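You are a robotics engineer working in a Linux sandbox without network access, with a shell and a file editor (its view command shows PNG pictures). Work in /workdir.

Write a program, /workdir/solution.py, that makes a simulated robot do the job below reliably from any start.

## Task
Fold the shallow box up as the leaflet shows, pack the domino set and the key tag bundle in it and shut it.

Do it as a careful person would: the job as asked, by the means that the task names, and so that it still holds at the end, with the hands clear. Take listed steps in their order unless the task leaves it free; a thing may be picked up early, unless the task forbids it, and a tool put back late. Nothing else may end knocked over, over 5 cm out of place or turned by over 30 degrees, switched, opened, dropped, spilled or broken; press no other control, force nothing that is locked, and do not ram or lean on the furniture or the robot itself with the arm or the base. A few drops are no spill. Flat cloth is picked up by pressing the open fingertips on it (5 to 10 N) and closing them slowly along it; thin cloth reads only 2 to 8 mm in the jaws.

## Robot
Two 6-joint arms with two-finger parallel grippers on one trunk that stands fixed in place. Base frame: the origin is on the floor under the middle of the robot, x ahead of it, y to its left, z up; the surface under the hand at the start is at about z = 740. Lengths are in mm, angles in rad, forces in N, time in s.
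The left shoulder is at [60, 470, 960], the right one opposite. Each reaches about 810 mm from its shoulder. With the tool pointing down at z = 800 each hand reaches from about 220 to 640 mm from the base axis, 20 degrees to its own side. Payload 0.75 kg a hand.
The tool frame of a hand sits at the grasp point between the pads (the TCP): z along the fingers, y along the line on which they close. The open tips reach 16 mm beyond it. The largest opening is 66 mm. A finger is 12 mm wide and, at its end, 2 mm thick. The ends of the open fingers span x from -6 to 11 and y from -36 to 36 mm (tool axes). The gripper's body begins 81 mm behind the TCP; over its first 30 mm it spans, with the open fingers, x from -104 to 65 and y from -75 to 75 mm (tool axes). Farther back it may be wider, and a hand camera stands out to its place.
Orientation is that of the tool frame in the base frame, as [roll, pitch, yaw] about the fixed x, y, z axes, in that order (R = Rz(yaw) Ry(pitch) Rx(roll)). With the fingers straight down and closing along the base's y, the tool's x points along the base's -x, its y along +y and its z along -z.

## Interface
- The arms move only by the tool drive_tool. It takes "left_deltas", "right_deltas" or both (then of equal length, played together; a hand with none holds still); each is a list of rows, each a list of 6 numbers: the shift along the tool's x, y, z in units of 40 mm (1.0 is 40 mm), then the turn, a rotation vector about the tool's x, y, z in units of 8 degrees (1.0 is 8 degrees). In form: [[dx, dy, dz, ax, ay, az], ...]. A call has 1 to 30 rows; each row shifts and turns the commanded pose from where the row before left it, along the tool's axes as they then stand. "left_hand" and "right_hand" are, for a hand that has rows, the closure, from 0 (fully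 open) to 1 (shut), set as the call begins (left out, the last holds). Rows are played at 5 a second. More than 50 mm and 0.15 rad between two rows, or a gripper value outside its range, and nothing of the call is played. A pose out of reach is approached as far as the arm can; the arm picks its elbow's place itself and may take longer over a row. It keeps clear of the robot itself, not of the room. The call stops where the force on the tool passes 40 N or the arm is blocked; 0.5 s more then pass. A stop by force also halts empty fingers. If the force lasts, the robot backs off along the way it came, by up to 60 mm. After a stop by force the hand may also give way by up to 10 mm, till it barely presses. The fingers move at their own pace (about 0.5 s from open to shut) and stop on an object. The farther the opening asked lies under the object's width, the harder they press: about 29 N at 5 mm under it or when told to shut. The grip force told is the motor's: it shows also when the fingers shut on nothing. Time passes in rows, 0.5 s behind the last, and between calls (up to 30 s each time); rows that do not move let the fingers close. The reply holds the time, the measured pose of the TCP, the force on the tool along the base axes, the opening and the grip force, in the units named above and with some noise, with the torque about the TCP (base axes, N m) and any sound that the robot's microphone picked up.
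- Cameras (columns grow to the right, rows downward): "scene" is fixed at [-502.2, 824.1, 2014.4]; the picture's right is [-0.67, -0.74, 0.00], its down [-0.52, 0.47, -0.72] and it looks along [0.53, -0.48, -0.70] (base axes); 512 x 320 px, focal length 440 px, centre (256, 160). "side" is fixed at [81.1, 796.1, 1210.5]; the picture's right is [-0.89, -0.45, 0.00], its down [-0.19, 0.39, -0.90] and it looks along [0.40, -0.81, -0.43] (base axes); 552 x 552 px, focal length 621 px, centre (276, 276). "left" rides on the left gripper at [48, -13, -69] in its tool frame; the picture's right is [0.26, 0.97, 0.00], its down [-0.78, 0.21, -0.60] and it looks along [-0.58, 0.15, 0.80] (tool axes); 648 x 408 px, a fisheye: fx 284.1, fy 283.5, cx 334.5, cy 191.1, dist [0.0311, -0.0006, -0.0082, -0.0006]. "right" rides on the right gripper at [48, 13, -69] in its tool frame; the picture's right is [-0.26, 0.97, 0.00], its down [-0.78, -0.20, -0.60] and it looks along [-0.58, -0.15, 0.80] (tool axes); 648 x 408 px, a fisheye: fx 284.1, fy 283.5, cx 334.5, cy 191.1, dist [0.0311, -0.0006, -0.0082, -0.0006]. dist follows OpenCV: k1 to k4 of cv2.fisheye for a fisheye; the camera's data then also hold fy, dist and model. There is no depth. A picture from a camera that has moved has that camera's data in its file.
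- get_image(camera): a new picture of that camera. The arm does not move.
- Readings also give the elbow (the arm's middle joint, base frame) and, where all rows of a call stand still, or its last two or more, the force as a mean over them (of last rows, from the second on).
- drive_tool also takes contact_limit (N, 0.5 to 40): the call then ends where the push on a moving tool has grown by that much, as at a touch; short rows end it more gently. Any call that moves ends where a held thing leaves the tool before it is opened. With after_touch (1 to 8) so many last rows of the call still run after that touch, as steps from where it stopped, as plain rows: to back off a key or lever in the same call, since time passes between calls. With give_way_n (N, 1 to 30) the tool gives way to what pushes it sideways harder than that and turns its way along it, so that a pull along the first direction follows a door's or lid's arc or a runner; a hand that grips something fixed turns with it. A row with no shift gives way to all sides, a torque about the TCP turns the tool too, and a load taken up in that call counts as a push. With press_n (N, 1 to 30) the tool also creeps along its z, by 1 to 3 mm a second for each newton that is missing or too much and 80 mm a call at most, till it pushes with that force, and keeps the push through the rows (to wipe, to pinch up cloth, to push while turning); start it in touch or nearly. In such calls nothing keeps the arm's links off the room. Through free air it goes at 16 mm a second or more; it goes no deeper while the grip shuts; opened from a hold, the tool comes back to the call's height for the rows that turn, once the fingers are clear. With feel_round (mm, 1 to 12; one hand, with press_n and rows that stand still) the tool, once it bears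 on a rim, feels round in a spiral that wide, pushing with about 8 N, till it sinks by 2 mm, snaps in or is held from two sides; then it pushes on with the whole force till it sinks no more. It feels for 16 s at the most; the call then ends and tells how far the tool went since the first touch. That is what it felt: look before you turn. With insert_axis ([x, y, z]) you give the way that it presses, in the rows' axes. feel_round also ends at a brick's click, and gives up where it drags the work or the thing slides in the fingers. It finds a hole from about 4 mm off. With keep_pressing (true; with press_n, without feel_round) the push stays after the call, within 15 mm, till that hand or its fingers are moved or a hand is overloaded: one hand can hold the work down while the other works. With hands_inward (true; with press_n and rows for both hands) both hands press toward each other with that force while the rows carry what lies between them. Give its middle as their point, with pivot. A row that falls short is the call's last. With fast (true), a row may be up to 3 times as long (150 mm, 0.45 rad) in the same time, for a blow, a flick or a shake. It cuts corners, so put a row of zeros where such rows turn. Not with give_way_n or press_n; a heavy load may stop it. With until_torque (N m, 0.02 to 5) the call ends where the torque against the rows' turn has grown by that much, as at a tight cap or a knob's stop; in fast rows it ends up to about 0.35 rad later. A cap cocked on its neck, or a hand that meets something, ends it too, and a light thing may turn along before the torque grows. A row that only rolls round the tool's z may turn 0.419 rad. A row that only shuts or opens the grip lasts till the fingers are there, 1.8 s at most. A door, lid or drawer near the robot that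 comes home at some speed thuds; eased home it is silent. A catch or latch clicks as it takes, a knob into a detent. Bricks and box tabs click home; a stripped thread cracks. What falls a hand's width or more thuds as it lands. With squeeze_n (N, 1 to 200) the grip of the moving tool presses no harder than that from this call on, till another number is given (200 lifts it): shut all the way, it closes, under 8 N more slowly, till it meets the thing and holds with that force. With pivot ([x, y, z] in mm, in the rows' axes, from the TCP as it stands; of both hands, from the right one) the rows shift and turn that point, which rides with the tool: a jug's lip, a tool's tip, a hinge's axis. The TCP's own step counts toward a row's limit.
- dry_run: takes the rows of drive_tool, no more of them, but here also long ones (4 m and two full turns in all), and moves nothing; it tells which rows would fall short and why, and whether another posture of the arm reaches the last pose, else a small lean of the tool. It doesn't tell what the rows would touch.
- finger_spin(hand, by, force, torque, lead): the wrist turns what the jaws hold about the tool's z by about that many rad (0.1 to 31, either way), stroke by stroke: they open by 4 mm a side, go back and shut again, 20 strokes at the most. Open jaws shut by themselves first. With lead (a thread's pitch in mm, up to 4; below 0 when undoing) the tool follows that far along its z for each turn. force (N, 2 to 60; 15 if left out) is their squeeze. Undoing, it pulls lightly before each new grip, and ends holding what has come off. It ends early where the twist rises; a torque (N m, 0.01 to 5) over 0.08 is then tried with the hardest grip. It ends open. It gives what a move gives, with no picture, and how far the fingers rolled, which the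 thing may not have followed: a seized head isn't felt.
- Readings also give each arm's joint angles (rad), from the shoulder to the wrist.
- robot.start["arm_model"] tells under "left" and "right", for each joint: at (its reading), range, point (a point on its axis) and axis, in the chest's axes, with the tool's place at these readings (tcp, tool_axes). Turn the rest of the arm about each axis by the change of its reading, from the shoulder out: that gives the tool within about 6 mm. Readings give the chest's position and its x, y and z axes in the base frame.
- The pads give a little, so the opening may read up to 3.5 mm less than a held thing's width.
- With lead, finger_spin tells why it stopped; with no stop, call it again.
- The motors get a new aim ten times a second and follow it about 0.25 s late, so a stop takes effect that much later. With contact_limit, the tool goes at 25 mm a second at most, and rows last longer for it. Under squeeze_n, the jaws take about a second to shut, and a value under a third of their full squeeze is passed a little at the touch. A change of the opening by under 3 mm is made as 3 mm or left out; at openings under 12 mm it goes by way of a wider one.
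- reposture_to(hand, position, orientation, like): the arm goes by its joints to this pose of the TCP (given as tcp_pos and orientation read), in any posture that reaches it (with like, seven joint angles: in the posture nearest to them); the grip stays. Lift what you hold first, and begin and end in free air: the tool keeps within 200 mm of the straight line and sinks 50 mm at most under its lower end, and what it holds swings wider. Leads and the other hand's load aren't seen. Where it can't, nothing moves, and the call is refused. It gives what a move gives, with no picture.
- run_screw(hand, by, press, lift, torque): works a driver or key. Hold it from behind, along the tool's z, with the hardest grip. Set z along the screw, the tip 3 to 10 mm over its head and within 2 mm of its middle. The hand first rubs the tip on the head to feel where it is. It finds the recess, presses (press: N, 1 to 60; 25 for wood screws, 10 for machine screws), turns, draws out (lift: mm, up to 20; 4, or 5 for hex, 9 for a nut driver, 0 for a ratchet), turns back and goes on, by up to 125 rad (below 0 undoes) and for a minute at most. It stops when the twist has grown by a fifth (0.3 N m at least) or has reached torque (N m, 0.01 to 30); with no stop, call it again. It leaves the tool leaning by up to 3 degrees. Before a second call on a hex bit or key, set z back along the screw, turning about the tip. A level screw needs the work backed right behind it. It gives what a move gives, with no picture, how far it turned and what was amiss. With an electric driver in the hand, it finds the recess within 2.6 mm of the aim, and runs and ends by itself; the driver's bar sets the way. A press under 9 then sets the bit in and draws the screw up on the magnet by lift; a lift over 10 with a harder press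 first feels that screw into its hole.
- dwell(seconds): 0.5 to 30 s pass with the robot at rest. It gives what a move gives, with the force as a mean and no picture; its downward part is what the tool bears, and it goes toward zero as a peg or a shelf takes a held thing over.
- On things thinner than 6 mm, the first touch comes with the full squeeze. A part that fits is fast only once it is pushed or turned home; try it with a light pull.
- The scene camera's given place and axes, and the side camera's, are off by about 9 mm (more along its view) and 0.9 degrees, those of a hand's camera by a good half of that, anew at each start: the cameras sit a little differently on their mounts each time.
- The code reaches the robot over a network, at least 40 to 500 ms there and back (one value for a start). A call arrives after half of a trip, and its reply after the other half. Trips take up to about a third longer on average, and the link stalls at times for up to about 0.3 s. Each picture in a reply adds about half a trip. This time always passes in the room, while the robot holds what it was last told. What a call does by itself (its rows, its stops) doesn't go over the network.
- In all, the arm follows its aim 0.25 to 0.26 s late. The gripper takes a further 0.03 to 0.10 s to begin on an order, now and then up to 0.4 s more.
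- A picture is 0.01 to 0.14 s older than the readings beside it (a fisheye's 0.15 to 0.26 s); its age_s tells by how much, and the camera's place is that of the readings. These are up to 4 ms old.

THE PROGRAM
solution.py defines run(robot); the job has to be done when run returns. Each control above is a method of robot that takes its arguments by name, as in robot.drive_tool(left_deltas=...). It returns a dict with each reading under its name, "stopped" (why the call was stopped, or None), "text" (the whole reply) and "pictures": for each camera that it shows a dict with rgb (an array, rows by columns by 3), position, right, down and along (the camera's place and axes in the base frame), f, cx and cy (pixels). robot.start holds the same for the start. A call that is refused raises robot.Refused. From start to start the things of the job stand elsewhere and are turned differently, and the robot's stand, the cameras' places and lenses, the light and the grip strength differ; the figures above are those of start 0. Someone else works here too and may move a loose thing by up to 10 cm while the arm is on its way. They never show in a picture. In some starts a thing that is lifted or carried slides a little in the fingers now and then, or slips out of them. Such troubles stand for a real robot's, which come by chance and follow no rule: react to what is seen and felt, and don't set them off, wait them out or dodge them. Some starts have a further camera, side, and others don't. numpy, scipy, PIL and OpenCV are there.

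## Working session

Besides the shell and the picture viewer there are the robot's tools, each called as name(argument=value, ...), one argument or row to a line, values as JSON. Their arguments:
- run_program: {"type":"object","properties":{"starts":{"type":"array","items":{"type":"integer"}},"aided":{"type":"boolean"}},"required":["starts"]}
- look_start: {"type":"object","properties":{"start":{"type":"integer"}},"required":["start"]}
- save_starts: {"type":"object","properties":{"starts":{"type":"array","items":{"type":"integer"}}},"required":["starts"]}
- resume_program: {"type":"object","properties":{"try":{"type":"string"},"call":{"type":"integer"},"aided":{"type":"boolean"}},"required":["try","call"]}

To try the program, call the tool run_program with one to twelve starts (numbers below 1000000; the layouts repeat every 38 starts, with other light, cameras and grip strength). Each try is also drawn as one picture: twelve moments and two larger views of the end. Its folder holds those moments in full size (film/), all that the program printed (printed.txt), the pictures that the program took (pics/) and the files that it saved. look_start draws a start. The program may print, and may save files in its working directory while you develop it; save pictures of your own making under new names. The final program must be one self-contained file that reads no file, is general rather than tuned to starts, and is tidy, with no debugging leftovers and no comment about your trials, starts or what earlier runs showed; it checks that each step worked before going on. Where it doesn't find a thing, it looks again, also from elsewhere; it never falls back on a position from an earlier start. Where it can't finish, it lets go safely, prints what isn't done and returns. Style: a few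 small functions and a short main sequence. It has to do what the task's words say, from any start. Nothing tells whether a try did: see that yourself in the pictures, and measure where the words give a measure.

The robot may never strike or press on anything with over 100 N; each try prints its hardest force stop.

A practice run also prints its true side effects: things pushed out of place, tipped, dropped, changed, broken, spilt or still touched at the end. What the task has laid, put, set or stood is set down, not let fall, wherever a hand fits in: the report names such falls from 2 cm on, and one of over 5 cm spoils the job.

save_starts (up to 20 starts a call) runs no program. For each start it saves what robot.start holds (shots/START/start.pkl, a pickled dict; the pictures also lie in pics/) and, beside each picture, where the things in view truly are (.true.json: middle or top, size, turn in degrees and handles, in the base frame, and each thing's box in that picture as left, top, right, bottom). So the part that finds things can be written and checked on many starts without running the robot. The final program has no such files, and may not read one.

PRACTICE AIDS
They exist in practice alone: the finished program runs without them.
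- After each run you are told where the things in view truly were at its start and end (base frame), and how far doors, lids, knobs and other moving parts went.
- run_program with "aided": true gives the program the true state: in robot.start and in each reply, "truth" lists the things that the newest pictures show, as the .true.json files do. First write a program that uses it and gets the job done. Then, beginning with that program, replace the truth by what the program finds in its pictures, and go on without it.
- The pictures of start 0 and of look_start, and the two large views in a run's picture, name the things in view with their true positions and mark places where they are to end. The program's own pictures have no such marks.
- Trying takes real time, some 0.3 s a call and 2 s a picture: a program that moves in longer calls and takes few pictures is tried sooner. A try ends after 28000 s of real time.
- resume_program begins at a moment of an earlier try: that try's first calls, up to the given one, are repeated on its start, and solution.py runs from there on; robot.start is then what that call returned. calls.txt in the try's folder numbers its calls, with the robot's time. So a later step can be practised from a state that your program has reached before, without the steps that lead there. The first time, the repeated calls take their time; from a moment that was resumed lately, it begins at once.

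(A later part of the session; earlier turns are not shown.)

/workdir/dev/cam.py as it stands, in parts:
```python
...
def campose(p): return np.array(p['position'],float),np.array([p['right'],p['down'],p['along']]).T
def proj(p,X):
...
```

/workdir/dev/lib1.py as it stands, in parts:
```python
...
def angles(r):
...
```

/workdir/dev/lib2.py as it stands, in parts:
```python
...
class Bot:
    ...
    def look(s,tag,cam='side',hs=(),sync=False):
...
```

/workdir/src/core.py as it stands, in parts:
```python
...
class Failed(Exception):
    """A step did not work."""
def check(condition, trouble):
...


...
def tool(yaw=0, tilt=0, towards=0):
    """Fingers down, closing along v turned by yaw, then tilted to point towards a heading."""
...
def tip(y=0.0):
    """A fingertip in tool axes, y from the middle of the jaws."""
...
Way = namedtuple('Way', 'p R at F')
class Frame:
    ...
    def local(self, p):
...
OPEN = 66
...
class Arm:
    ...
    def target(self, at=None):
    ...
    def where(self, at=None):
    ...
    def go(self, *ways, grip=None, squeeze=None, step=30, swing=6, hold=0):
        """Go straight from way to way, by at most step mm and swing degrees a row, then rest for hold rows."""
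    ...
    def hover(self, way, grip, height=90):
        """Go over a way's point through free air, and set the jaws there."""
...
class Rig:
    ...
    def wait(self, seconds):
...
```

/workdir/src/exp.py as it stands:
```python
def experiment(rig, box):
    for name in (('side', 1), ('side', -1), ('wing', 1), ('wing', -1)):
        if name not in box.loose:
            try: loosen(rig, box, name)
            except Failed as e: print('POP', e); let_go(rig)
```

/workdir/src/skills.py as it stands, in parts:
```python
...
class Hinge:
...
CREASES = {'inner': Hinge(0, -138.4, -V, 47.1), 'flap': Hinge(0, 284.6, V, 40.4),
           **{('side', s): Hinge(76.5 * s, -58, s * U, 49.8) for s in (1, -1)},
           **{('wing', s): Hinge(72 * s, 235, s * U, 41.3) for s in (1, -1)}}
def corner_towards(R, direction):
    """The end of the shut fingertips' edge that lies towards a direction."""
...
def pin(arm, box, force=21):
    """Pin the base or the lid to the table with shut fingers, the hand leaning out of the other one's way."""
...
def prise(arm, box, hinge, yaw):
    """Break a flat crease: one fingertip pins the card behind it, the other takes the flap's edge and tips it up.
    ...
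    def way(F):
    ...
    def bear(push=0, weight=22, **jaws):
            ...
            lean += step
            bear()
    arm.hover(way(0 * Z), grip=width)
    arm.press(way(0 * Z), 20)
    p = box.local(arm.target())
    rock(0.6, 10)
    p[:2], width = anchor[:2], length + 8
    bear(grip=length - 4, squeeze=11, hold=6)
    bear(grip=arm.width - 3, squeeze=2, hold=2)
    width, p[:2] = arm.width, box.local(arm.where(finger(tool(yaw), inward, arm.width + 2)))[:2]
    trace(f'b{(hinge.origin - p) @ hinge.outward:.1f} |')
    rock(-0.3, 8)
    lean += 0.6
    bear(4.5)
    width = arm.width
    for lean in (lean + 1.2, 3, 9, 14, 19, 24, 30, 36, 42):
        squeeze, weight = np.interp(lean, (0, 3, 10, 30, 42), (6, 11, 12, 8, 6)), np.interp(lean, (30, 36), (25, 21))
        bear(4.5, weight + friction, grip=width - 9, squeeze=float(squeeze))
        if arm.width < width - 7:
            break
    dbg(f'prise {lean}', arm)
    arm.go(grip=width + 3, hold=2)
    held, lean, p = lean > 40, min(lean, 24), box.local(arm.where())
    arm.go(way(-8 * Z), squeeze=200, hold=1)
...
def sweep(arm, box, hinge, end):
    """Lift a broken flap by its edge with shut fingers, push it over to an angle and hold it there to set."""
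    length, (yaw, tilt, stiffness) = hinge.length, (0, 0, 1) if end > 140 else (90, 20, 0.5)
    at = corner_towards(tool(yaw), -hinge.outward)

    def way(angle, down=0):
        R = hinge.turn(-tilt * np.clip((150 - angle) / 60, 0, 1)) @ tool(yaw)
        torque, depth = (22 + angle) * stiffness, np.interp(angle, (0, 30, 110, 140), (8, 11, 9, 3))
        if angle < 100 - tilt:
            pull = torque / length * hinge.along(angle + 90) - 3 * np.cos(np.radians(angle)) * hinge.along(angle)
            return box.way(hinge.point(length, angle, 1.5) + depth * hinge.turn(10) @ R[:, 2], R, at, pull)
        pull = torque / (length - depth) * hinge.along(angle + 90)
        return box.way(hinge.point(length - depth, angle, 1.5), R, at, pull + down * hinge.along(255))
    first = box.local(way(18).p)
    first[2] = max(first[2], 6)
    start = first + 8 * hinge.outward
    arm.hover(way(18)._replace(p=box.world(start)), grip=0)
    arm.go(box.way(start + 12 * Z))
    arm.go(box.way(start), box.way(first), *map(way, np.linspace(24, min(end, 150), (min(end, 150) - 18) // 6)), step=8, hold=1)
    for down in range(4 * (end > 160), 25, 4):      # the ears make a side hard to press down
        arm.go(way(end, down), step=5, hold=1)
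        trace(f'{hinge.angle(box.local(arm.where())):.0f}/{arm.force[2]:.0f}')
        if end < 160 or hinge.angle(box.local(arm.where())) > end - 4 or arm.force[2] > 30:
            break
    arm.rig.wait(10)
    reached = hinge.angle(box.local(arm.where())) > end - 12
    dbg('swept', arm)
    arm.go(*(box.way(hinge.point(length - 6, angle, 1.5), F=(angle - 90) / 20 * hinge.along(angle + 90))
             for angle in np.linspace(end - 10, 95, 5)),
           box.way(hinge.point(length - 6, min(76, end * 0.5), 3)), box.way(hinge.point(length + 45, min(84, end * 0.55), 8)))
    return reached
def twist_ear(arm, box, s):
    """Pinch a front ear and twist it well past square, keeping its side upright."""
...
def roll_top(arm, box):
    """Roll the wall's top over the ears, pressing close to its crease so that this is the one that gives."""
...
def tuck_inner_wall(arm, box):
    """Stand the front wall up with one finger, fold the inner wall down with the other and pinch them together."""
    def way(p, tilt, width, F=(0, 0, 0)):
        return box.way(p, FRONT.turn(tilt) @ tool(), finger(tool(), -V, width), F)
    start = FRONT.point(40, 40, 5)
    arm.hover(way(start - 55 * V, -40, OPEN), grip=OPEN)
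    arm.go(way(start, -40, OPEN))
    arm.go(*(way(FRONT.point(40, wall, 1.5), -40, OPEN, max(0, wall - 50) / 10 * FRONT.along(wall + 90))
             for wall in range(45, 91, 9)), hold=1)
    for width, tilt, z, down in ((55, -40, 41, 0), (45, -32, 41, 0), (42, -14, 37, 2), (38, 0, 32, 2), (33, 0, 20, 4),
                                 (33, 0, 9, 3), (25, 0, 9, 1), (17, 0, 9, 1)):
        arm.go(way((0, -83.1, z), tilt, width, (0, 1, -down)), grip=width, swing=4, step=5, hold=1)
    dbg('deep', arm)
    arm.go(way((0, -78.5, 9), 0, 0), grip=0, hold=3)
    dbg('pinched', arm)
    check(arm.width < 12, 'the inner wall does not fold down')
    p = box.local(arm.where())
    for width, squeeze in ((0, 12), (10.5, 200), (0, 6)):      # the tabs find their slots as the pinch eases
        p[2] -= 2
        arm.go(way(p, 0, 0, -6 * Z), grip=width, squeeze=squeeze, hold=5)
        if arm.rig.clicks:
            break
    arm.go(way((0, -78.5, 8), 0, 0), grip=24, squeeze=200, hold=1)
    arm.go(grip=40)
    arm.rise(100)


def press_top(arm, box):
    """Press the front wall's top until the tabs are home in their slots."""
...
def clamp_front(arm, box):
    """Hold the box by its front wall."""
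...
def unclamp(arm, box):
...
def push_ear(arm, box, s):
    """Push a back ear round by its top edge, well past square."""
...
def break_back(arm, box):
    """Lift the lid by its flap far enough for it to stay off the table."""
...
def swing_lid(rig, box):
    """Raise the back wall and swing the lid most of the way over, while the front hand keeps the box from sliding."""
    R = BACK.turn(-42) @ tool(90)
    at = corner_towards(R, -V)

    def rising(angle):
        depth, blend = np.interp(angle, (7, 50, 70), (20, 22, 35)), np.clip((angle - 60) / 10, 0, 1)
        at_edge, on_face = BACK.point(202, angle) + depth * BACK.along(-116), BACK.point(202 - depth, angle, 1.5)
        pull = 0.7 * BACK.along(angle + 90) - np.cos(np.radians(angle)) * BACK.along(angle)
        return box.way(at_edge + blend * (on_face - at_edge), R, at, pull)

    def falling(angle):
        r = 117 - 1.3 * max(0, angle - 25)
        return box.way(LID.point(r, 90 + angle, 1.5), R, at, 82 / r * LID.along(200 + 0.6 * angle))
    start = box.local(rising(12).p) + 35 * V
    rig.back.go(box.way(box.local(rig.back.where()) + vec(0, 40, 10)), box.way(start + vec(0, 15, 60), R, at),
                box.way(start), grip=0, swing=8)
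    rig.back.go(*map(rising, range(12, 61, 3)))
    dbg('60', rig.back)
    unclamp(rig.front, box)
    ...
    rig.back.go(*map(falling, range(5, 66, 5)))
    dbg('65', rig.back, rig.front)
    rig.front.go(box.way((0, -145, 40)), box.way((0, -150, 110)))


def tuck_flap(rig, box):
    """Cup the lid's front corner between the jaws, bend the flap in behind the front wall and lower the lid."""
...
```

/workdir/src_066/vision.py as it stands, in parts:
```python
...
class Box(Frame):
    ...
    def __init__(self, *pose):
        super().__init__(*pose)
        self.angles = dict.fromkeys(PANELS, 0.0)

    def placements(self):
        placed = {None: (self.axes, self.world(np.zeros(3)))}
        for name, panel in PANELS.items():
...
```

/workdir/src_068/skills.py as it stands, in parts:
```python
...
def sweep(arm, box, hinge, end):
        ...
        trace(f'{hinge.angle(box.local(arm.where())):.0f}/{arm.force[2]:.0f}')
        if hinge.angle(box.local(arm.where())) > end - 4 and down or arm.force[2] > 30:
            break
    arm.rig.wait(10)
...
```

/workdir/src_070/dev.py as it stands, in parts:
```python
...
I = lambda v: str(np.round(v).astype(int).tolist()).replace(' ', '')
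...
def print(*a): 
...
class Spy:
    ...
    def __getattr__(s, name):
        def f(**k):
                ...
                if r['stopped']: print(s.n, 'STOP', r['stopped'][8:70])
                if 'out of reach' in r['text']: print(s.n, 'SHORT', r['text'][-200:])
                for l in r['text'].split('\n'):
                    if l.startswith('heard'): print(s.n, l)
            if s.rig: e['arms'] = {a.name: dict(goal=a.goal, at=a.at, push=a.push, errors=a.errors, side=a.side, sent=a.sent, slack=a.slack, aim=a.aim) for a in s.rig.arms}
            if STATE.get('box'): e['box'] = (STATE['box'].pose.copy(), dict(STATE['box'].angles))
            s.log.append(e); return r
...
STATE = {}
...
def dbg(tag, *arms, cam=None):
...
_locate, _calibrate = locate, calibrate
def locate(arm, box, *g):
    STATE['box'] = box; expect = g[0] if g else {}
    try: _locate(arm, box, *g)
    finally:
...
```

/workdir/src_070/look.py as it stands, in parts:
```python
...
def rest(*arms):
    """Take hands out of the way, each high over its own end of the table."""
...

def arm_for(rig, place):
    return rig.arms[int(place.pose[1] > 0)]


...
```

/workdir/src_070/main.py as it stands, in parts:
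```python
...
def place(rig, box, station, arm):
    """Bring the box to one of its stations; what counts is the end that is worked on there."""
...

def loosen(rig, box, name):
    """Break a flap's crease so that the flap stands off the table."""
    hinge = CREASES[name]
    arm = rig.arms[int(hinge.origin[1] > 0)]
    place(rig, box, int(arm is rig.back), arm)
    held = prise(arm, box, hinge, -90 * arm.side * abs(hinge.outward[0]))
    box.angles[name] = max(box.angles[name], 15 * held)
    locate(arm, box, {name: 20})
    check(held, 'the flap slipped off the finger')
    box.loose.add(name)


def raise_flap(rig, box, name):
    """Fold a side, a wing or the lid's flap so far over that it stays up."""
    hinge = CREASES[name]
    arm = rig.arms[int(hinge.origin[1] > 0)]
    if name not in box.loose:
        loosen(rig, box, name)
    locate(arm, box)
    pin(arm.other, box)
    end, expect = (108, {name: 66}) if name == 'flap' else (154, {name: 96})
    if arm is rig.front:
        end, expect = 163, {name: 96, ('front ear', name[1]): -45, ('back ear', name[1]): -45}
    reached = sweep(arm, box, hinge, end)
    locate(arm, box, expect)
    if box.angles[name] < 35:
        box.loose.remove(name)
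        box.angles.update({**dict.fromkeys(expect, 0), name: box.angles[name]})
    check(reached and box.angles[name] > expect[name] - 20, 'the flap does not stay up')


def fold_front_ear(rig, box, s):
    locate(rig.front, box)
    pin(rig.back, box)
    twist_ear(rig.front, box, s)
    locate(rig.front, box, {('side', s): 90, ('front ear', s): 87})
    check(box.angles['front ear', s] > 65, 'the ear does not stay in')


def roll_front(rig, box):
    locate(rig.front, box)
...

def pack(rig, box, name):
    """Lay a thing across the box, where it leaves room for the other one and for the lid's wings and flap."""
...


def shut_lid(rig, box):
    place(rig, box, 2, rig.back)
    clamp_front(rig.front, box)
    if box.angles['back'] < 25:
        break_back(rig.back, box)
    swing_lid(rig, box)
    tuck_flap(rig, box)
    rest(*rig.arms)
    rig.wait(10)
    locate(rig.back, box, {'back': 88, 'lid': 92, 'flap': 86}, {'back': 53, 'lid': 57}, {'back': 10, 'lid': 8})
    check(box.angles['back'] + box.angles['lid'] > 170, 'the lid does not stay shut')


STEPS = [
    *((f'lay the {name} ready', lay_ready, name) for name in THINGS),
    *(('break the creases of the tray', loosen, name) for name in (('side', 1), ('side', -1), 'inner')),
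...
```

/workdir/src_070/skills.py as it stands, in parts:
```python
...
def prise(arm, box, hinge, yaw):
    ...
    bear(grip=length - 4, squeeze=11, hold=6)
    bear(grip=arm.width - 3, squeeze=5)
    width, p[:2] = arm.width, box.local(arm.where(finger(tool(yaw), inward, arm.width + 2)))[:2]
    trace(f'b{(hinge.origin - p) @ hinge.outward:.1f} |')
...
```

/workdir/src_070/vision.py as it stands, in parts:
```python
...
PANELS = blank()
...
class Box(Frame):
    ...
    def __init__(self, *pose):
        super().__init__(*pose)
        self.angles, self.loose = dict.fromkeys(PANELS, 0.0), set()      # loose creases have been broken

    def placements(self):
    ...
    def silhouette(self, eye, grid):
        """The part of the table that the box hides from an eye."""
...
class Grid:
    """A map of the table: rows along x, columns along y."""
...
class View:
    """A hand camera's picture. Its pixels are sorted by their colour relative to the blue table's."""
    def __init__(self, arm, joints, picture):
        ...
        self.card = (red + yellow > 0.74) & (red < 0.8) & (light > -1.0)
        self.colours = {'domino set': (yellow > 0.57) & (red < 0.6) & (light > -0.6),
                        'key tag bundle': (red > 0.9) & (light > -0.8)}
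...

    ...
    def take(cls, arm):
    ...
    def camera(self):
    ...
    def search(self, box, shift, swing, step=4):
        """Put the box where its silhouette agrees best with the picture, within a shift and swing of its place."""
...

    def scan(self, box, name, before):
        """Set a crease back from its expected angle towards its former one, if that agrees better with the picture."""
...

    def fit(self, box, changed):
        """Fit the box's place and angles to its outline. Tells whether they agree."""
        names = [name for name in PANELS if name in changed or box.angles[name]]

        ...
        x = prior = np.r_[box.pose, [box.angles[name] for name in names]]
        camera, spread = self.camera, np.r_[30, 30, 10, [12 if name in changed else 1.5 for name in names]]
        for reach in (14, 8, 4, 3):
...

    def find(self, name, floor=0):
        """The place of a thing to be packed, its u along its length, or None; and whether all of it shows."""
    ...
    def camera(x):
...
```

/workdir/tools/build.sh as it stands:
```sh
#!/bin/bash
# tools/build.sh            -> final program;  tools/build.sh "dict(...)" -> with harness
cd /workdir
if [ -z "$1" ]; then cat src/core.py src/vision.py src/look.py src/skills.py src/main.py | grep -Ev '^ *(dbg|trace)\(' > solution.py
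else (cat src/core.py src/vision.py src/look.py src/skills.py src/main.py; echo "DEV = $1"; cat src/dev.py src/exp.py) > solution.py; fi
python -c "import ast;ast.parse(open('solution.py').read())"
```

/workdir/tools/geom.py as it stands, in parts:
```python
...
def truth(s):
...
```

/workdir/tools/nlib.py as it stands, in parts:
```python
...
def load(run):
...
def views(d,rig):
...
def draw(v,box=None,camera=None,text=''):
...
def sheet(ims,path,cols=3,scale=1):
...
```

```bash
cd /workdir; python - <<'E'
s=open('src/skills.py').read()
s=s.replace("    bear(grip=arm.width - 3, squeeze=5)\n","    bear(grip=arm.width - 3, squeeze=2, hold=2)\n")
s=s.replace("    width = arm.width\n    for lean in (lean + 1.5, 3,","    lean += 0.6\n    bear(4.5)\n    width = arm.width\n    for lean in (lean + 1.2, 3,")
open('src/skills.py','w').write(s)
E
sed -n '/^573/,$p' runs/070_start7/out.txt | cut -c1-200 | sed 's/ | d\[[^]]*\]//; s/ \+/ /g' | grep -v '^chest\|joints allow'; echo; cat runs/070_start13/out.txt | cut -c1-200
```

```text
573 pinched r[4,-85,7] e[4,-6,-2] F[5,2,-1] w8 
578 tucked 
585 pressed r[1,-78,52] e[1,-1,2] F[3,0,22] w0 IW88 WT92
591 at [422 -81.2 6.4] front=92 
== 11 loosen w+ 591
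[6,2] F19 [4,2] F17 [1,1] F16 [2,-1] F8 625 at [404.9 -76.2 -1] 
. . . 9.5 9.7 b8.7 | . . . 8.3 7.8 6.9 5.3 3.5 644 prise l[59,235,-1] e[-4,-1,2] F[4,2,28] w45 RLW56
652 at [403.8 -77.6 0.2] w+=25 RLW25
== 12 loosen w- 652
. . . . 7.4 7.6 b8.0 | . . . 4.8 4.3 3.6 2.7 1.5 676 prise l[-60,240,1] e[4,3,-1] F[-5,-6,22] w43 LLW50
684 at [400.6 -76.9 -1.8] w-=21 LLW20
== 13 loosen flap 684
. . . 8.0 8.0 b8.2 | . . 7.8 7.3 6.4 5.2 3.8 706 prise l[-11,270,0] e[-6,-7,-1] F[5,5,21] w44 LF52
707 SHORT oints allow a turn about the tool's z of: [4.014, -1.92]
stops so far: 1, the hardest at 40 N
714 at [406.5 -85.6 0.6] flap=20 LF23
== 14 raise_flap w+ 714
159/2 730 swept l[33,231,18] e[-6,-4,-2] F[2,0,2] w0 RLW156
736 at [406.6 -85.7 0.8] w+=85 RLW83
== 15 raise_flap w- 736
157/4 747 swept l[-34,239,19] e[4,4,-1] F[-2,2,2] w0 LLW153
753 at [405.5 -88 0.1] w-=97 LLW91
== 16 raise_flap flap 753
111/1 764 swept l[0,273,32] e[0,-3,0] F[-1,3,1] w0 LF113
770 at [406 -88.2 0.1] flap=66 LF66
== 17 fold_back_ear 1 770
[-4,3] F17 [-4,3] F14 [-3,3] F14 795 at [407.4 -11.8 -1.5] 
800 clamp r[0,-77,30] e[0,1,4] F[0,0,8] w8 
807 pushed l[67,52,54] e[9,6,5] F[0,-2,1] w0 RBE171
815 at [407.1 -11.5 -1.4] be+=103 RBE102
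== 18 fold_back_ear -1 815
824 clamp r[2,-77,27] e[2,1,1] F[0,0,7] w8 IW90
831 pushed l[-65,41,51] e[-6,-5,2] F[1,4,3] w0 LBE172
839 at [404.7 -13.5 -0.5] be-=103 LBE103 WT90
== 19 pack domino set 839
851 domino set off [236.5 -257.8 -28.9] 
861 grasp r[237,-282,14] e[1,-1,2] F[1,1,6] w44 
879 down r[-2,-24,14] e[-2,0,1] F[-3,-3,5] w44 
888 domino set off [-0.2 -1.5 0.5] 
== 20 pack key tag bundle 890
900 key tag bundle off [30.1 408.7 0.5] 
910 grasp l[29,442,10] e[-1,0,-2] F[-1,0,4] w40 
928 down l[-2,33,16] e[-2,-1,3] F[-1,0,0] w40 
937 key tag bundle off [0.5 -0.6 0.5] 
== 21 shut_lid 939
948 clamp r[-1,-78,30] e[-1,0,4] F[-1,-2,5] w8 
956 lifted l[1,210,168] e[1,1,0] F[0,0,-1] w2 LF70 lid12
961 60 l[-1,169,150] e[-1,-1,-1] F[-1,2,-1] w0 LF66
968 65 l[5,12,119] e[5,-11,38] F[-6,8,26] w0 r[5,-90,30] e[5,-4,0] F[-2,-3,1] w0 BW91 LBE108 RBE108 RLW80 lid41
971 cup r[21,-99,123] e[21,-13,29] F[-6,-19,25] w54 l[18,21,117] e[18,-3,37] F[-4,9,29] w0 LBE103 LF114 RBE102 RLW78
975 push -4.2 r[6,-64,80] e[6,-2,5] F[-2,-4,3] w58 l[10,81,49] e[10,-3,17] F[-4,9,17] w0 LF123 lid13
977 in r[5,-64,60] e[5,0,3] F[3,1,2] w58 l[10,81,49] e[10,-3,17] F[-4,9,16] w0 lid19
980 free r[2,-41,73] e[2,-1,-1] F[4,2,0] w58 l[10,81,48] e[10,-3,16] F[-3,4,16] w0 LF91 lid28
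982 press 1 r[2,-44,54] e[2,-1,1] F[1,-1,3] w58 LF116 lid33
984 press 2 r[1,-44,52] e[1,-2,-1] F[0,0,4] w58 
994 at [423.8 -3.6 -4] back=88 lid=92 flap=86 BW46 LF74 lid20
ALL DONE
real 1156

cal 12 of 17 miss 0.29 0.94 [424.9 -62.8 -10] [0.5 0.5 -0.4 0.6 -1.3 -3.8] [0.3 -0.1 0.3 -2.9 0.9 -1.1]
cal 19 of 17 miss 0.26 0.93 [424.6 -63.5 -10] [0.5 -0.1 0.2 0.5 -1.4 -3.7] [0.3 -0.1 0.3 -2.9 0.9 -1]
edge 304.0 flip 1.0
== 0 lay_ready domino set 65
106 RETRY the domino set was not found r[-53,-350,250] e[2,1,0] F[2,1,1] w66 l[-190,436,250] e[4,-1,0] F[2,0,0] w66  
168 RETRY the domino set was not found r[-52,-350,250] e[2,1,0] F[2,0,1] w66 l[-189,436,250] e[4,-1,0] F[2,0,-1] w66  
213 RETRY the domino set was not found r[-52,-350,250] e[2,1,0] F[0,1,0] w66 l[-189,437,250] e[4,0,0] F[1,0,0] w66  
FAILED 217 the domino set was not found
218 failed r[-53,-350,250] e[1,1,0] F[0,1,0] w66 l[-191,436,249] e[2,-1,-1] F[2,0,1] w66  
real 153
```

```bash
cd /workdir; cat tools/locs.py; python - <<'E'
exec(open('/workdir/tools/nlib.py').read())
d,rig=load('070_start7'); vs=[v for v in views(d,rig) if v.n>985]
d2,rig2=load('070_start13'); vs2=[v for v in views(d2,rig2) if 65<v.n<106]
print([v.n for v in vs],[v.n for v in vs2])
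sheet([draw(v) for v in vs+vs2][:9],'v/a.png',3,0.7)
E
```

```text
# tools/locs.py run n1 n2 ... : the hand pictures with the box model as it was after the next call
exec(open('/workdir/tools/nlib.py').read())
d,rig=load(sys.argv[1]); vs={v.n:v for v in views(d,rig)}; ims=[]
for n in map(int,sys.argv[2:]):
    e=[e for e in d['log'] if e['n']==n][0]
    if n not in vs: ims.append(cv2.putText(cv2.resize(np.ascontiguousarray(e['pic']['rgb'][...,::-1]),(648,408)),str(n),(5,22),0,.7,(255,255,255),2)); continue
    v=vs[n]; v.arm.errors=v.e['arms'][v.arm.name]['errors']; nx=[e for e in d['log'] if e['n']>n][0]
    box=Box(*nx['box'][0]); box.angles=nx['box'][1]; ims.append(draw(v,box))
sheet(ims,'/workdir/v/a.png',3,.85)
[994] [69, 74, 79, 84, 89, 94, 99, 104]
```

View /workdir/v/a.png

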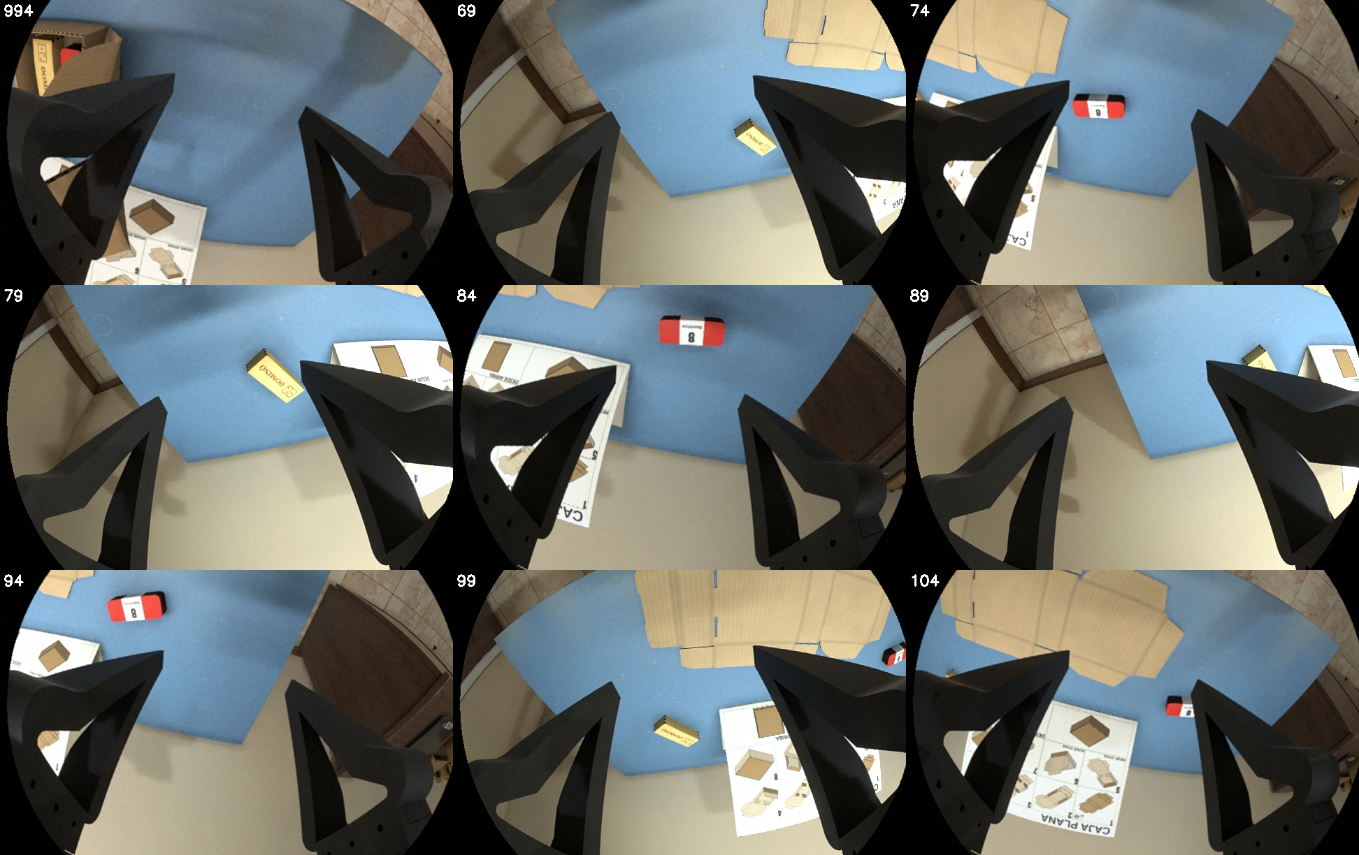

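```bash
cd /workdir; cat tools/colour.py | head -30; python - <<'E'
exec(open('/workdir/tools/nlib.py').read())
d2,rig2=load('070_start13'); vs2={v.n:v for v in views(d2,rig2) if 65<v.n<106}
for n,(x,y) in ((69,(430,195)),(79,(395,130)),(99,(315,232))):
    v=vs2[n]; v.arm.errors=v.e['arms'][v.arm.name]['errors']; rgb=v.lens['rgb']; 
    f=cv2.GaussianBlur(rgb.astype(np.float32),(0,0),.8)+4; log=np.log(f); col=np.dstack([log[...,0]-log[...,1],log[...,1]-log[...,2],log.max(2)])
    blue=(log[...,2]-log[...,0]>.2)&(f.max(2)>70); c=col-np.median(col[blue],0)
    print(n,np.median(rgb[blue],0),np.median(rgb[y-6:y+6,x-6:x+6].reshape(-1,3),0),np.median(c[y-6:y+6,x-6:x+6].reshape(-1,3),0),v.colours['domino set'][y-6:y+6,x-6:x+6].mean(), v.find('domino set'))
    if n==99: print('card',np.median(rgb[60:80,380:400].reshape(-1,3),0),np.median(c[60:80,380:400].reshape(-1,3),0))
E
ls shots | tr '\n' ' '
```

```text
import sys; sys.path.insert(0,'tools')
from templ import *
T={k:[] for k in('table','card','dom','red','fing','tabV','shadow')}
for s in range(38):
    d=pickle.load(open(f'shots/{s}/start.pkl','rb')); th=truth(s)
    for h in('left','right'):
        p=d['pictures'][h]; im=cv2.GaussianBlur(p['rgb'],(0,0),1).astype('f4')+4; L=np.log(im); c=np.dstack([L[...,0]-L[...,1],L[...,1]-L[...,2],np.log(im.max(2))])
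        blue=(L[...,2]-L[...,0]>.25)&(im.max(2)>70)
        if blue.sum()<8000: continue
        t=np.median(c[blue],0); T['table'].append(t); T['tabV'].append(np.median(im[blue],0)); T['shadow'].append(np.percentile(c[blue]-t,3,axis=0)); pos,R=campose(p)
        for k,n,rr in(('card','shallow box',12),('dom','domino set',30),('red','key tag bundle',30)):
            if n not in th: continue
            q=proj(p,(np.array(th[n]['centre'])-pos)@R).astype(int)
            if not(40<q[0]<610 and 30<q[1]<380): continue
            w=(c[q[1]-rr:q[1]+rr,q[0]-rr:q[0]+rr]-t).reshape(-1,3); m=(w[:,0]+w[:,1]>.8)&(w[:,2]>-.5)
            if k=='red': m&=w[:,0]>1
            if m.sum()>150: T[k].append(np.median(w[m],0))
        f=c[150:400,30:620].reshape(-1,3)-t; f=f[(f[:,2]<-.6)&(f[:,2]>-2.6)]; T['fing'].append([*np.median(f,0)[:2],np.percentile(f[:,2],90)])
np.set_printoptions(suppress=True,precision=2)
for k,v in T.items(): print(k,len(v),*np.percentile(v,[0,10,50,90,100],axis=0))
69 [123. 164. 194.] [254.  252.  174.5] [0.31 0.54 0.24] 0.4305555555555556 (None, False)
79 [119. 161. 192.] [254.  248.  165.5] [0.33 0.57 0.26] 0.5069444444444444 (None, False)
99 [113. 149. 175.] [251.5 239.  159. ] [0.34 0.57 0.33] 0.5486111111111112 (None, False)
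card [212. 189. 143.] [0.4  0.44 0.19]
0 1 10 11 12 13 14 15 16 17 18 19 2 20 21 22 23 24 25 26 27 28 29 3 30 31 32 33 34 35 36 37 4 5 6 7 8 9 
```

```bash
cd /workdir; cat > tools/colour2.py <<'E'
import sys; sys.path.insert(0,'tools')
from templ import *
T={k:[] for k in('card','dom')}
for s in range(38):
    d=pickle.load(open(f'shots/{s}/start.pkl','rb')); th=truth(s)
    for h in('left','right'):
        p=d['pictures'][h]; im=cv2.GaussianBlur(p['rgb'],(0,0),1).astype('f4')+4; L=np.log(im); c=np.dstack([L[...,0]-L[...,1],L[...,1]-L[...,2],np.log(im.max(2))])
        blue=(L[...,2]-L[...,0]>.25)&(im.max(2)>70)
        if blue.sum()<8000: continue
        t=np.median(c[blue],0); pos,R=campose(p)
        for k,n,rr in(('card','shallow box',25),('dom','domino set',25)):
            if n not in th: continue
            q=proj(p,(np.array(th[n]['centre'])-pos)@R).astype(int)
            if not(40<q[0]<610 and 30<q[1]<380): continue
            sl=np.s_[q[1]-rr:q[1]+rr,q[0]-rr:q[0]+rr]; w=(c[sl]-t).reshape(-1,3); m=(w[:,0]+w[:,1]>.7)&(w[:,2]>-.5)
            if m.sum()>150: w=w[m]; T[k].append([*np.median(w,0),*np.percentile(w[:,1]-.6*w[:,0],[10,50,95]),np.median(im[sl].reshape(-1,3)[m][:,0]),s])
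np.set_printoptions(suppress=True,precision=2,linewidth=200)
for k,v in T.items(): print(k,len(v)); print(np.percentile(v,[0,10,50,90,100],axis=0))
print(np.array(sorted(T['dom'],key=lambda r:r[4]))[:6]); print(np.array(sorted(T['card'],key=lambda r:-r[5]))[:4])
E
python tools/colour2.py
```

```text
card 63
[[  0.36   0.42   0.07   0.17   0.19   0.2  126.     0.  ]
 [  0.39   0.45   0.17   0.19   0.21   0.22 153.2    3.  ]
 [  0.4    0.47   0.24   0.21   0.23   0.24 189.    19.  ]
 [  0.41   0.49   0.35   0.23   0.24   0.26 227.8   32.8 ]
 [  0.42   0.5    0.41   0.24   0.25   0.27 258.    37.  ]]
dom 44
[[  0.33   0.6   -0.09   0.24   0.37   0.41 125.     0.  ]
 [  0.39   0.62   0.12   0.28   0.39   0.42 154.6    3.  ]
 [  0.41   0.65   0.29   0.33   0.41   0.45 190.    16.5 ]
 [  0.42   0.68   0.4    0.39   0.43   0.48 215.45  34.7 ]
 [  0.43   0.7    0.44   0.41   0.45   0.49 250.    37.  ]]
[[  0.37   0.6   -0.02   0.27   0.37   0.44 192.     0.  ]
 [  0.39   0.61  -0.09   0.29   0.37   0.42 154.    25.  ]
 [  0.37   0.6   -0.02   0.32   0.38   0.42 145.    16.  ]
 [  0.4    0.63   0.18   0.29   0.39   0.43 174.    15.  ]
 [  0.39   0.62   0.12   0.32   0.39   0.42 176.     6.  ]
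 [  0.4    0.63   0.19   0.37   0.39   0.42 199.    21.  ]]
[[  0.42   0.5    0.19   0.23   0.25   0.27 139.    36.  ]
 [  0.4    0.49   0.31   0.23   0.25   0.26 167.     3.  ]
 [  0.41   0.48   0.11   0.21   0.24   0.26 126.    11.  ]
 [  0.4    0.49   0.24   0.24   0.25   0.26 169.     3.  ]]
```

```bash
cd /workdir; python tools/trace.py 070_start7 483 497 r; python - <<'E'
import pickle
L=pickle.load(open('/workdir/runs/070_start7/log.pkl','rb'))['log']
for e in L:
    if e['n']==494: print(e['r']['text'][:1100])
E
python tools/trace.py 070_start7 483 497 l | cut -c1-90
```

```text
483 drive | r[-2,-80,33] e[-2,3,1] F[-2,-2,2] ff[0,1,-2] w38.4 g0
484 drive | r[-1,-81,19] e[-1,2,-1] F[1,0,2] ff[0,1,-4] w32.3 g1
485 drive | r[-1,-80,19] e[-1,3,-1] F[1,-1,0] ff[0,1,-4] w32.3 g2
486 drive | r[-1,-81,19] e[-1,2,-1] F[1,1,5] ff[0,1,-4] w32.3 g2
487 drive | r[-1,-81,7] e[-1,2,-2] F[1,1,3] ff[0,1,-3] w32.3 g1
488 drive | r[-2,-80,6] e[-2,3,-3] F[3,4,-4] ff[0,1,-1] w25.9 g3
489 drive | r[-2,-80,6] e[-2,3,-3] F[3,4,-2] ff[0,1,-1] w19.2 g10
491 drive | r[-2,-77,6] e[-2,2,-3] F[3,5,0] ff[0,0,0] w8.3 g26
493 drive | r[-2,-76,5] e[0,0,2] F[-3,-2,17] ff[0,0,-6] w8.5 g13
494 drive | r[-2,-78,3] e[-2,0,-5] F[0,0,1] ff[0,0,0] w19.9 g0
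496 drive | r[-2,-78,4] e[1,1,1] F[1,-1,3] ff[0,0,0] w31.6 g0
497 drive | r[-4,-79,116] e[-2,0,-4] F[1,-1,-2] ff[0,0,0] w31.9 g0
t: 589.4
left_tcp_pos: [410.0, -18.1, 758.0]
left_orientation: [-2.456, -0.007, -3.124]
left_force: [-0.5, 2.4, 4.8]
left_ft_torque: [0.0, 0.04, -0.01]
left_width: 0.0
left_grip_force: 20.2
left_joint angles: [0.803, 0.89, 0.0, 1.368, 0.958, 0.564, 0.072]
left_elbow: [247.9, 275.1, 1103.0]
right_tcp_pos: [408.8, -171.7, 757.9]
right_orientation: [-3.108, 0.021, -3.06]
right_force: [-0.2, -0.5, 1.4]
right_ft_torque: [-0.02, 0.01, 0.0]
right_width: 19.9
right_grip_force: 0.1
right_joint angles: [0.724, 0.681, 0.0, 1.614, -0.052, 0.852, 0.675]
right_elbow: [235.9, -314.0, 1156.1]
right joints allow a turn about the tool's z of: [2.269, -3.665]
chest position: [-0.1, 0.1, 960.0]
chest axes: [[1.0, 0.0, 0.0001], [0.0, 1.0, -0.0001], [-0.0001, 0.0001, 1.0]]
stops so far: 1, the hardest at 40 N
stopped in row 2 (right hand): the force on the tool passed its limit at 40 N (the readings are from after the stop); the commanded pose is now the measured one
483 drive | l[0,66,1] e[1,2,0] F[0,0,27] ff[0,0,-21] w0.0 g20
484 drive | l[1,66,1] e[1,3,0] F[-2,3,6] ff[0,0,-21] w0.0 g21
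485 drive | l[1,66,2] e[1,2,1] F[1,-1,24] ff[0,0,-21] w0.0 g20
486 drive | l[1,66,1] e[1,2,0] F[1,0,27] ff[0,0,-21] w0.0 g20
487 drive | l[1,66,1] e[1,2,0] F[-1,1,27] ff[0,0,-21] w0.0 g20
488 drive | l[1,66,2] e[1,2,1] F[-1,0,28] ff[0,0,-21] w0.0 g20
489 drive | l[1,66,2] e[1,2,1] F[0,-1,27] ff[0,0,-21] w0.0 g20
491 drive | l[1,66,2] e[1,2,1] F[-1,-1,28] ff[0,0,-21] w0.0 g21
493 drive | l[0,65,2] e[1,1,1] F[-1,0,25] ff[0,0,-21] w0.0 g21
494 drive | l[1,65,2] e[1,2,1] F[0,2,5] ff[0,0,-21] w0.0 g20
496 drive | l[1,65,3] e[0,0,1] F[0,0,2] ff[0,0,0] w0.0 g20
497 drive | l[1,65,3] e[0,0,1] F[1,0,1] ff[0,0,0] w0.0 g20
```

```bash
cd /workdir; python - <<'E'
import re
def sub(f,a,b):
    s=open(f).read(); assert s.count(a)==1,(f,a,s.count(a)); open(f,'w').write(s.replace(a,b))
def between(f,a,b,new):
    s=open(f).read(); i=s.index(a); j=s.index(b,i); open(f,'w').write(s[:i]+new+s[j:])
v='src/vision.py'
sub(v,"(yellow > 0.57) & (red < 0.6) & (light > -0.6)","(yellow - 0.6 * red > 0.31) & (abs(red - 0.4) < 0.2) & (light > -0.6)")
sub(v,"        self.angles, self.loose = dict.fromkeys(PANELS, 0.0), set()      # loose creases have been broken\n",
"""        self.angles = dict.fromkeys(PANELS, 0.0)
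        self.expected = {}      # the angles that the work since the last look should have given
        self.loose = set()      # the creases that have been broken
""")
between(v,"    def scan(self","    def fit(self",'''    def scan(self, box):
        """Set the worked creases to what agrees best with the picture, between their former and expected angles."""
        grid, before, expected = Grid(box.pose, (260, 380), 2), dict(box.angles), box.expected
        evidence, eye = self.evidence(grid), self.camera[0]

        def score(angles):
            box.angles.update(angles)
            return (box.silhouette(eye, grid) * evidence).sum() - 0.6 * sum(abs(angles[n] - expected[n]) for n in angles)
        for names in (expected, *([name] for name in expected)):
            choices = [{n: before[n] + f * (expected[n] - before[n]) for n in names} for f in np.linspace(0, 1, 12)]
            box.angles.update(max(choices, key=score))

''')
sub(v,"def fit(self, box, changed):","def fit(self, box):")
sub(v,"if name in changed or box.angles[name]]","if name in box.expected or box.angles[name]]")
sub(v,"[12 if name in changed else 1.5 for name in names]","[12 if name in box.expected else 1.5 for name in names]")
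between('src/look.py',"def locate(","def arm_for(",'''def locate(arm, box):
    """Measure where the box lies, and how far the creases that have been worked are folded."""
    pose, before = box.pose, box.angles
    v = -50 if arm is arm.rig.front else 235
    for u, shift, z in ((-60, 0, 140), (-70, 40, 220), (-30, -30, 180)):
        arm.hover(box.way((u, v + shift * arm.side, 0), tool(), tip()), OPEN, z)
        view = View.take(arm)
        for moved in (False, True):
            box.pose, box.angles = pose.copy(), dict(before)
            if moved:
                view.search(box, 130, 40)
            view.scan(box)
            if view.fit(box):
                box.expected = {}
                return
        box.pose, box.angles = pose, before
    raise Failed('the box was not found as expected')


''')
k='src/skills.py'
sub(k,"    length, (yaw, tilt, stiffness) = hinge.length, (0, 0, 1) if end > 140 else (90, 20, 0.5)\n    at = corner_towards(tool(yaw), -hinge.outward)\n",
"""    length, (yaw, tilt, stiffness) = hinge.length, (0, 0, 1) if end > 140 else (90, 20, 0.5)
    at, hard = corner_towards(tool(yaw), -hinge.outward), end > 160      # the ears make a side hard to press down
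""")
sub(k,"(8, 11, 9, 3))","(8, 11, 9, 3 if hard else 10))")
sub(k,"    for down in range(4 * (end > 160), 25, 4):      # the ears make a side hard to press down\n","    for down in range(4, 25, 4) if hard else [0]:\n")
sub(k,"        if end < 160 or hinge.angle","        if hinge.angle")
between(k,"    p = box.local(arm.where())\n    for width, squeeze in ((0, 12)","    arm.go(grip=40)",'''    for width, squeeze in ((0, 12), (10.5, 200), (0, 6)):      # the tabs find their slots as the pinch eases
        arm.go(Way(arm.where() - 1.5 * Z, None, None, -6 * Z), grip=width, squeeze=squeeze, hold=5)
        if arm.rig.clicks:
            break
    arm.bear(0 * Z)
    arm.go(way((0, -78.5, 9), 0, 0), grip=24, squeeze=200, hold=1)
''')
sub(k,"    dbg('65', rig.back, rig.front)\n","    dbg('65', rig.back, rig.front)\n    check(rig.back.where()[2] - rig.back.target()[2] < 15, 'a wing has caught on a side')\n")
m='src/main.py'
between(m,"def loosen(","def pack(",'''def loosen(rig, box, name):
    """Break a flap's crease so that the flap stands off the table."""
    hinge = CREASES[name]
    arm = rig.arms[int(hinge.origin[1] > 0)]
    place(rig, box, int(arm is rig.back), arm)
    box.expected = {name: 20}
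    held = prise(arm, box, hinge, -90 * arm.side * abs(hinge.outward[0]))
    box.angles[name] = max(box.angles[name], 15 * held)
    locate(arm, box)
    check(held, 'the flap slipped off the finger')
    box.loose.add(name)


def raise_flap(rig, box, name):
    """Fold a side, a wing or the lid's flap so far over that it stays up."""
    hinge = CREASES[name]
    arm = rig.arms[int(hinge.origin[1] > 0)]
    end, least = (108, 50) if name == 'flap' else (160, 88)
    ears = [('front ear', name[1]), ('back ear', name[1])] if arm is rig.front else []
    if name not in box.loose:
        loosen(rig, box, name)
    locate(arm, box)
    pin(arm.other, box)
    box.expected = {name: 0.6 * end, **dict.fromkeys(ears, -45)}
    reached = sweep(arm, box, hinge, end + 3 * bool(ears))
    locate(arm, box)
    if box.angles[name] < 35:
        box.loose.remove(name)
        box.angles.update(dict.fromkeys(ears, 0))
    check(reached and box.angles[name] > least, 'the flap does not stay up')


def fold_front_ear(rig, box, s):
    locate(rig.front, box)
    pin(rig.back, box)
    box.expected = {('side', s): 90, ('front ear', s): 87}
    twist_ear(rig.front, box, s)
    locate(rig.front, box)
    check(box.angles['front ear', s] > 65, 'the ear does not stay in')


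def roll_front(rig, box):
    locate(rig.front, box)
    pin(rig.back, box)
    box.expected = {'front': 52, 'top': 54, 'inner': 22}
    roll_top(rig.front, box)
    locate(rig.front, box)
    check(box.angles['front'] > 35 and box.angles['top'] + box.angles['inner'] > 50, 'the front wall is not rolled over')


def lock_front(rig, box):
    locate(rig.front, box)
    pin(rig.back, box)
    box.expected = {'front': 90, 'top': 90, 'inner': 90}
    if box.angles['front'] < 80 or not rig.clicks:
        tuck_inner_wall(rig.front, box)
    dbg('tucked')
    press_top(rig.front, box)
    locate(rig.front, box)
    check(box.angles['front'] > 80 and rig.clicks, 'the tabs are not in their slots')
    box.angles.update(front=90, top=90, inner=90)


def fold_back_ear(rig, box, s):
    place(rig, box, 2, rig.back)
    clamp_front(rig.front, box)
    box.expected = {('back ear', s): 103}
    push_ear(rig.back, box, s)
    unclamp(rig.front, box)
    locate(rig.back, box)
    check(box.angles['back ear', s] > 80, 'the ear does not stay in')


''')
between(m,"def shut_lid(","STEPS = [",'''def shut_lid(rig, box):
    place(rig, box, 2, rig.back)
    clamp_front(rig.front, box)
    box.expected = {'back': 88, 'lid': 92}
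    if box.angles['back'] < 25:
        break_back(rig.back, box)
    swing_lid(rig, box)
    tuck_flap(rig, box)
    rest(*rig.arms)
    rig.wait(10)
    locate(rig.front, box)
    check(box.angles['back'] + box.angles['lid'] > 172, 'the lid does not stay shut')


''')
d='src/dev.py'
sub(d,"def locate(arm, box, *g):\n    STATE['box'] = box; expect = g[0] if g else {}\n    try: _locate(arm, box, *g)","def locate(arm, box):\n    STATE['box'] = box; expect = box.expected\n    try: _locate(arm, box)")
sub(d,"                if 'out of reach' in r['text']: print(s.n, 'SHORT', r['text'][-200:])\n                for l in r['text'].split('\\n'):\n","                for l in r['text'].split('\\n'):\n                    if 'out of reach' in l: print(s.n, 'SHORT', l[:5], l[-70:])\n")
E
python - <<'E'
exec(open('/workdir/tools/nlib.py').read())
import glob
for run in ('070_start13','070_start22','070_start34','070_start7','070_start9','070_start1','068_start0','068_start16'):
    d,rig=load(run); out=[]
    for v in views(d,rig):
        if v.n<65: continue
        T=[t for t in v.e['r'].get('truth',[]) if t['name']=='domino set']; v.arm.errors=v.e['arms'][v.arm.name]['errors']
        p,w=v.find('domino set')
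        if p is None: continue
        if T: t=np.array(T[0]['centre'][:2])*[1,rig.mirror[1]]; e=np.linalg.norm(p.pose[:2]-t); out.append(f"{v.n}:{e:.0f}{'w' if w else ''}")
        else: out.append(f"{v.n}:?{I(p.pose[:2])}{'w' if w else ''}")
    print(run,*out)
E
```

```text
070_start13 69:7 79:10 99:9 124:10 128:10w 132:27 136:36 140:50 161:9 176:9 186:9 206:8
070_start22 66:4w 70:3w 107:1w 153:7 171:30 200:29 204:37 230:22 257:26 261:16 276:22 302:22 306:28 325:29 329:31 342:28 346:28 361:28 365:28 380:29 384:30 403:27 407:29 442:28 687:3w 723:12 727:4 731:2w 768:2w 817:9
070_start34 74:4 78:4w 453:1w 470:5 500:11 517:9 544:6 548:11 575:11 579:11 606:9 610:14 628:17 632:17 645:17 649:16 662:16 666:13 685:23 705:17 709:15 729:15 733:15 740:5w 777:6w 826:19
070_start7 65:36 69:15 73:5 77:4w 84:18 94:4w 104:10 114:1w 119:42 160:2w 190:0w 215:0w 242:2w 246:2w 262:2w 287:1w 296:3w 313:1w 339:1w 343:2w 370:1w 374:0w 393:1w 397:2w 410:2w 414:1w 429:2w 433:2w 448:4w 452:3w 471:1w 475:1w 505:2w 543:2w 553:1w 591:1w 850:3w 887:3w 894:4w 936:10 943:9w 994:13
070_start9 65:8w 74:1w 78:0w
070_start1 66:2w 70:1w 77:0w 90:16 127:35 204:2
068_start0 65:71w 72:5w 76:4w 113:6w 147:38 157:8w 175:17 200:16 231:18 235:25 263:25 267:23 294:22 298:24 318:23 322:25 336:26 340:24 355:23 359:23 374:25 378:24 397:22 401:22 434:21 668:5w 705:7w 712:6w 754:7 761:10w
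068_start16 65:35 72:8w 76:7w 113:6w 122:36 159:3w 186:22 201:21 228:28 232:31 260:32 264:31 291:28 295:31 315:32 319:34 333:32 337:31 352:33 356:33 371:32 375:33 394:32 398:32 429:31 904:6w 941:2w 990:6
```

```bash
cd /workdir; echo "pass" > src/exp.py; tools/build.sh "dict(tries=4)"; cat tools/offline.py | head -20; timeout 300 python tools/offline.py 2>&1 | tail -5
```

```text
# kinematic dry run of the steps: reach, joint limits, plate, hands, sink of jumps
exec(open('/workdir/tools/nlib.py').read())
from scipy.spatial import cKDTree
_n=np.linspace(0,1,7); _G=np.array([(a,b,c) for a in _n for b in _n for c in _n if (a in(0,1))+(b in(0,1))+(c in(0,1))>=1])
def _box(*r): r=np.array(r,float); return r[:,0]+_G*(r[:,1]-r[:,0])
def hull(arm,w):
    f=_G[:,2:]; fin=_box((-6,11),(0,2),(16,16))*f+(1-f)*_box((-22,23),(0,33),(-64,-64)); fin=np.r_[fin,_box((-20,20),(0,33),(-83,-64))[::3]]+[0,w/2,0]
    return dict(fin=np.r_[fin,fin*[1,-1,1]],rail=np.r_[_box((-20,16),(-75,0),(-100,-81)),_box((-20,16),(0,75),(-100,-81))],d405=_box((-107,-30),(-21,21),(-123,-95)),fish=_box((25,63),vec(-10,10)-13*arm.side,(-90,-62)),motor=_box((-25,30),(-28,28),(-215,-100)))
def body(arm,q):
    t,R,o,_=arm.chain(q); P={k:t+v@R.T for k,v in hull(arm,arm.w).items()}
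    P['arm']=np.concatenate([np.linspace(o[2],o[3],25)+d*25 for d in np.r_[np.eye(3),-np.eye(3)]]); return P
WORST={}; TAG=['']; LOW=[]
def note(k,d,lim,x=''):
    import inspect
    if d<lim:
        fn=[f.function for f in inspect.stack() if f.filename=='prog' and f.function not in('go','jump','command','<listcomp>','plan','press','bear','rise','hover','look_from')][0]
        k=(TAG[0],fn,k)
        if d<WORST.get(k,(1e9,))[0]: WORST[k]=(round(float(d),2 if abs(d)<1 else 0),x)
def check(arm,q,jump=False):
    o=[a for a in arm.rig.arms if a is not arm][0]; P=body(arm,q); Q=body(o,o.q); h=arm.name[0]; arm.q=q
  File "prog", line 203, in jump
  File "/workdir/tools/offline.py", line 20, in check
    o=[a for a in arm.rig.arms if a is not arm][0]; P=body(arm,q); Q=body(o,o.q); h=arm.name[0]; arm.q=q
                  ^^^^^^^
AttributeError: 'bool' object has no attribute 'rig'
```

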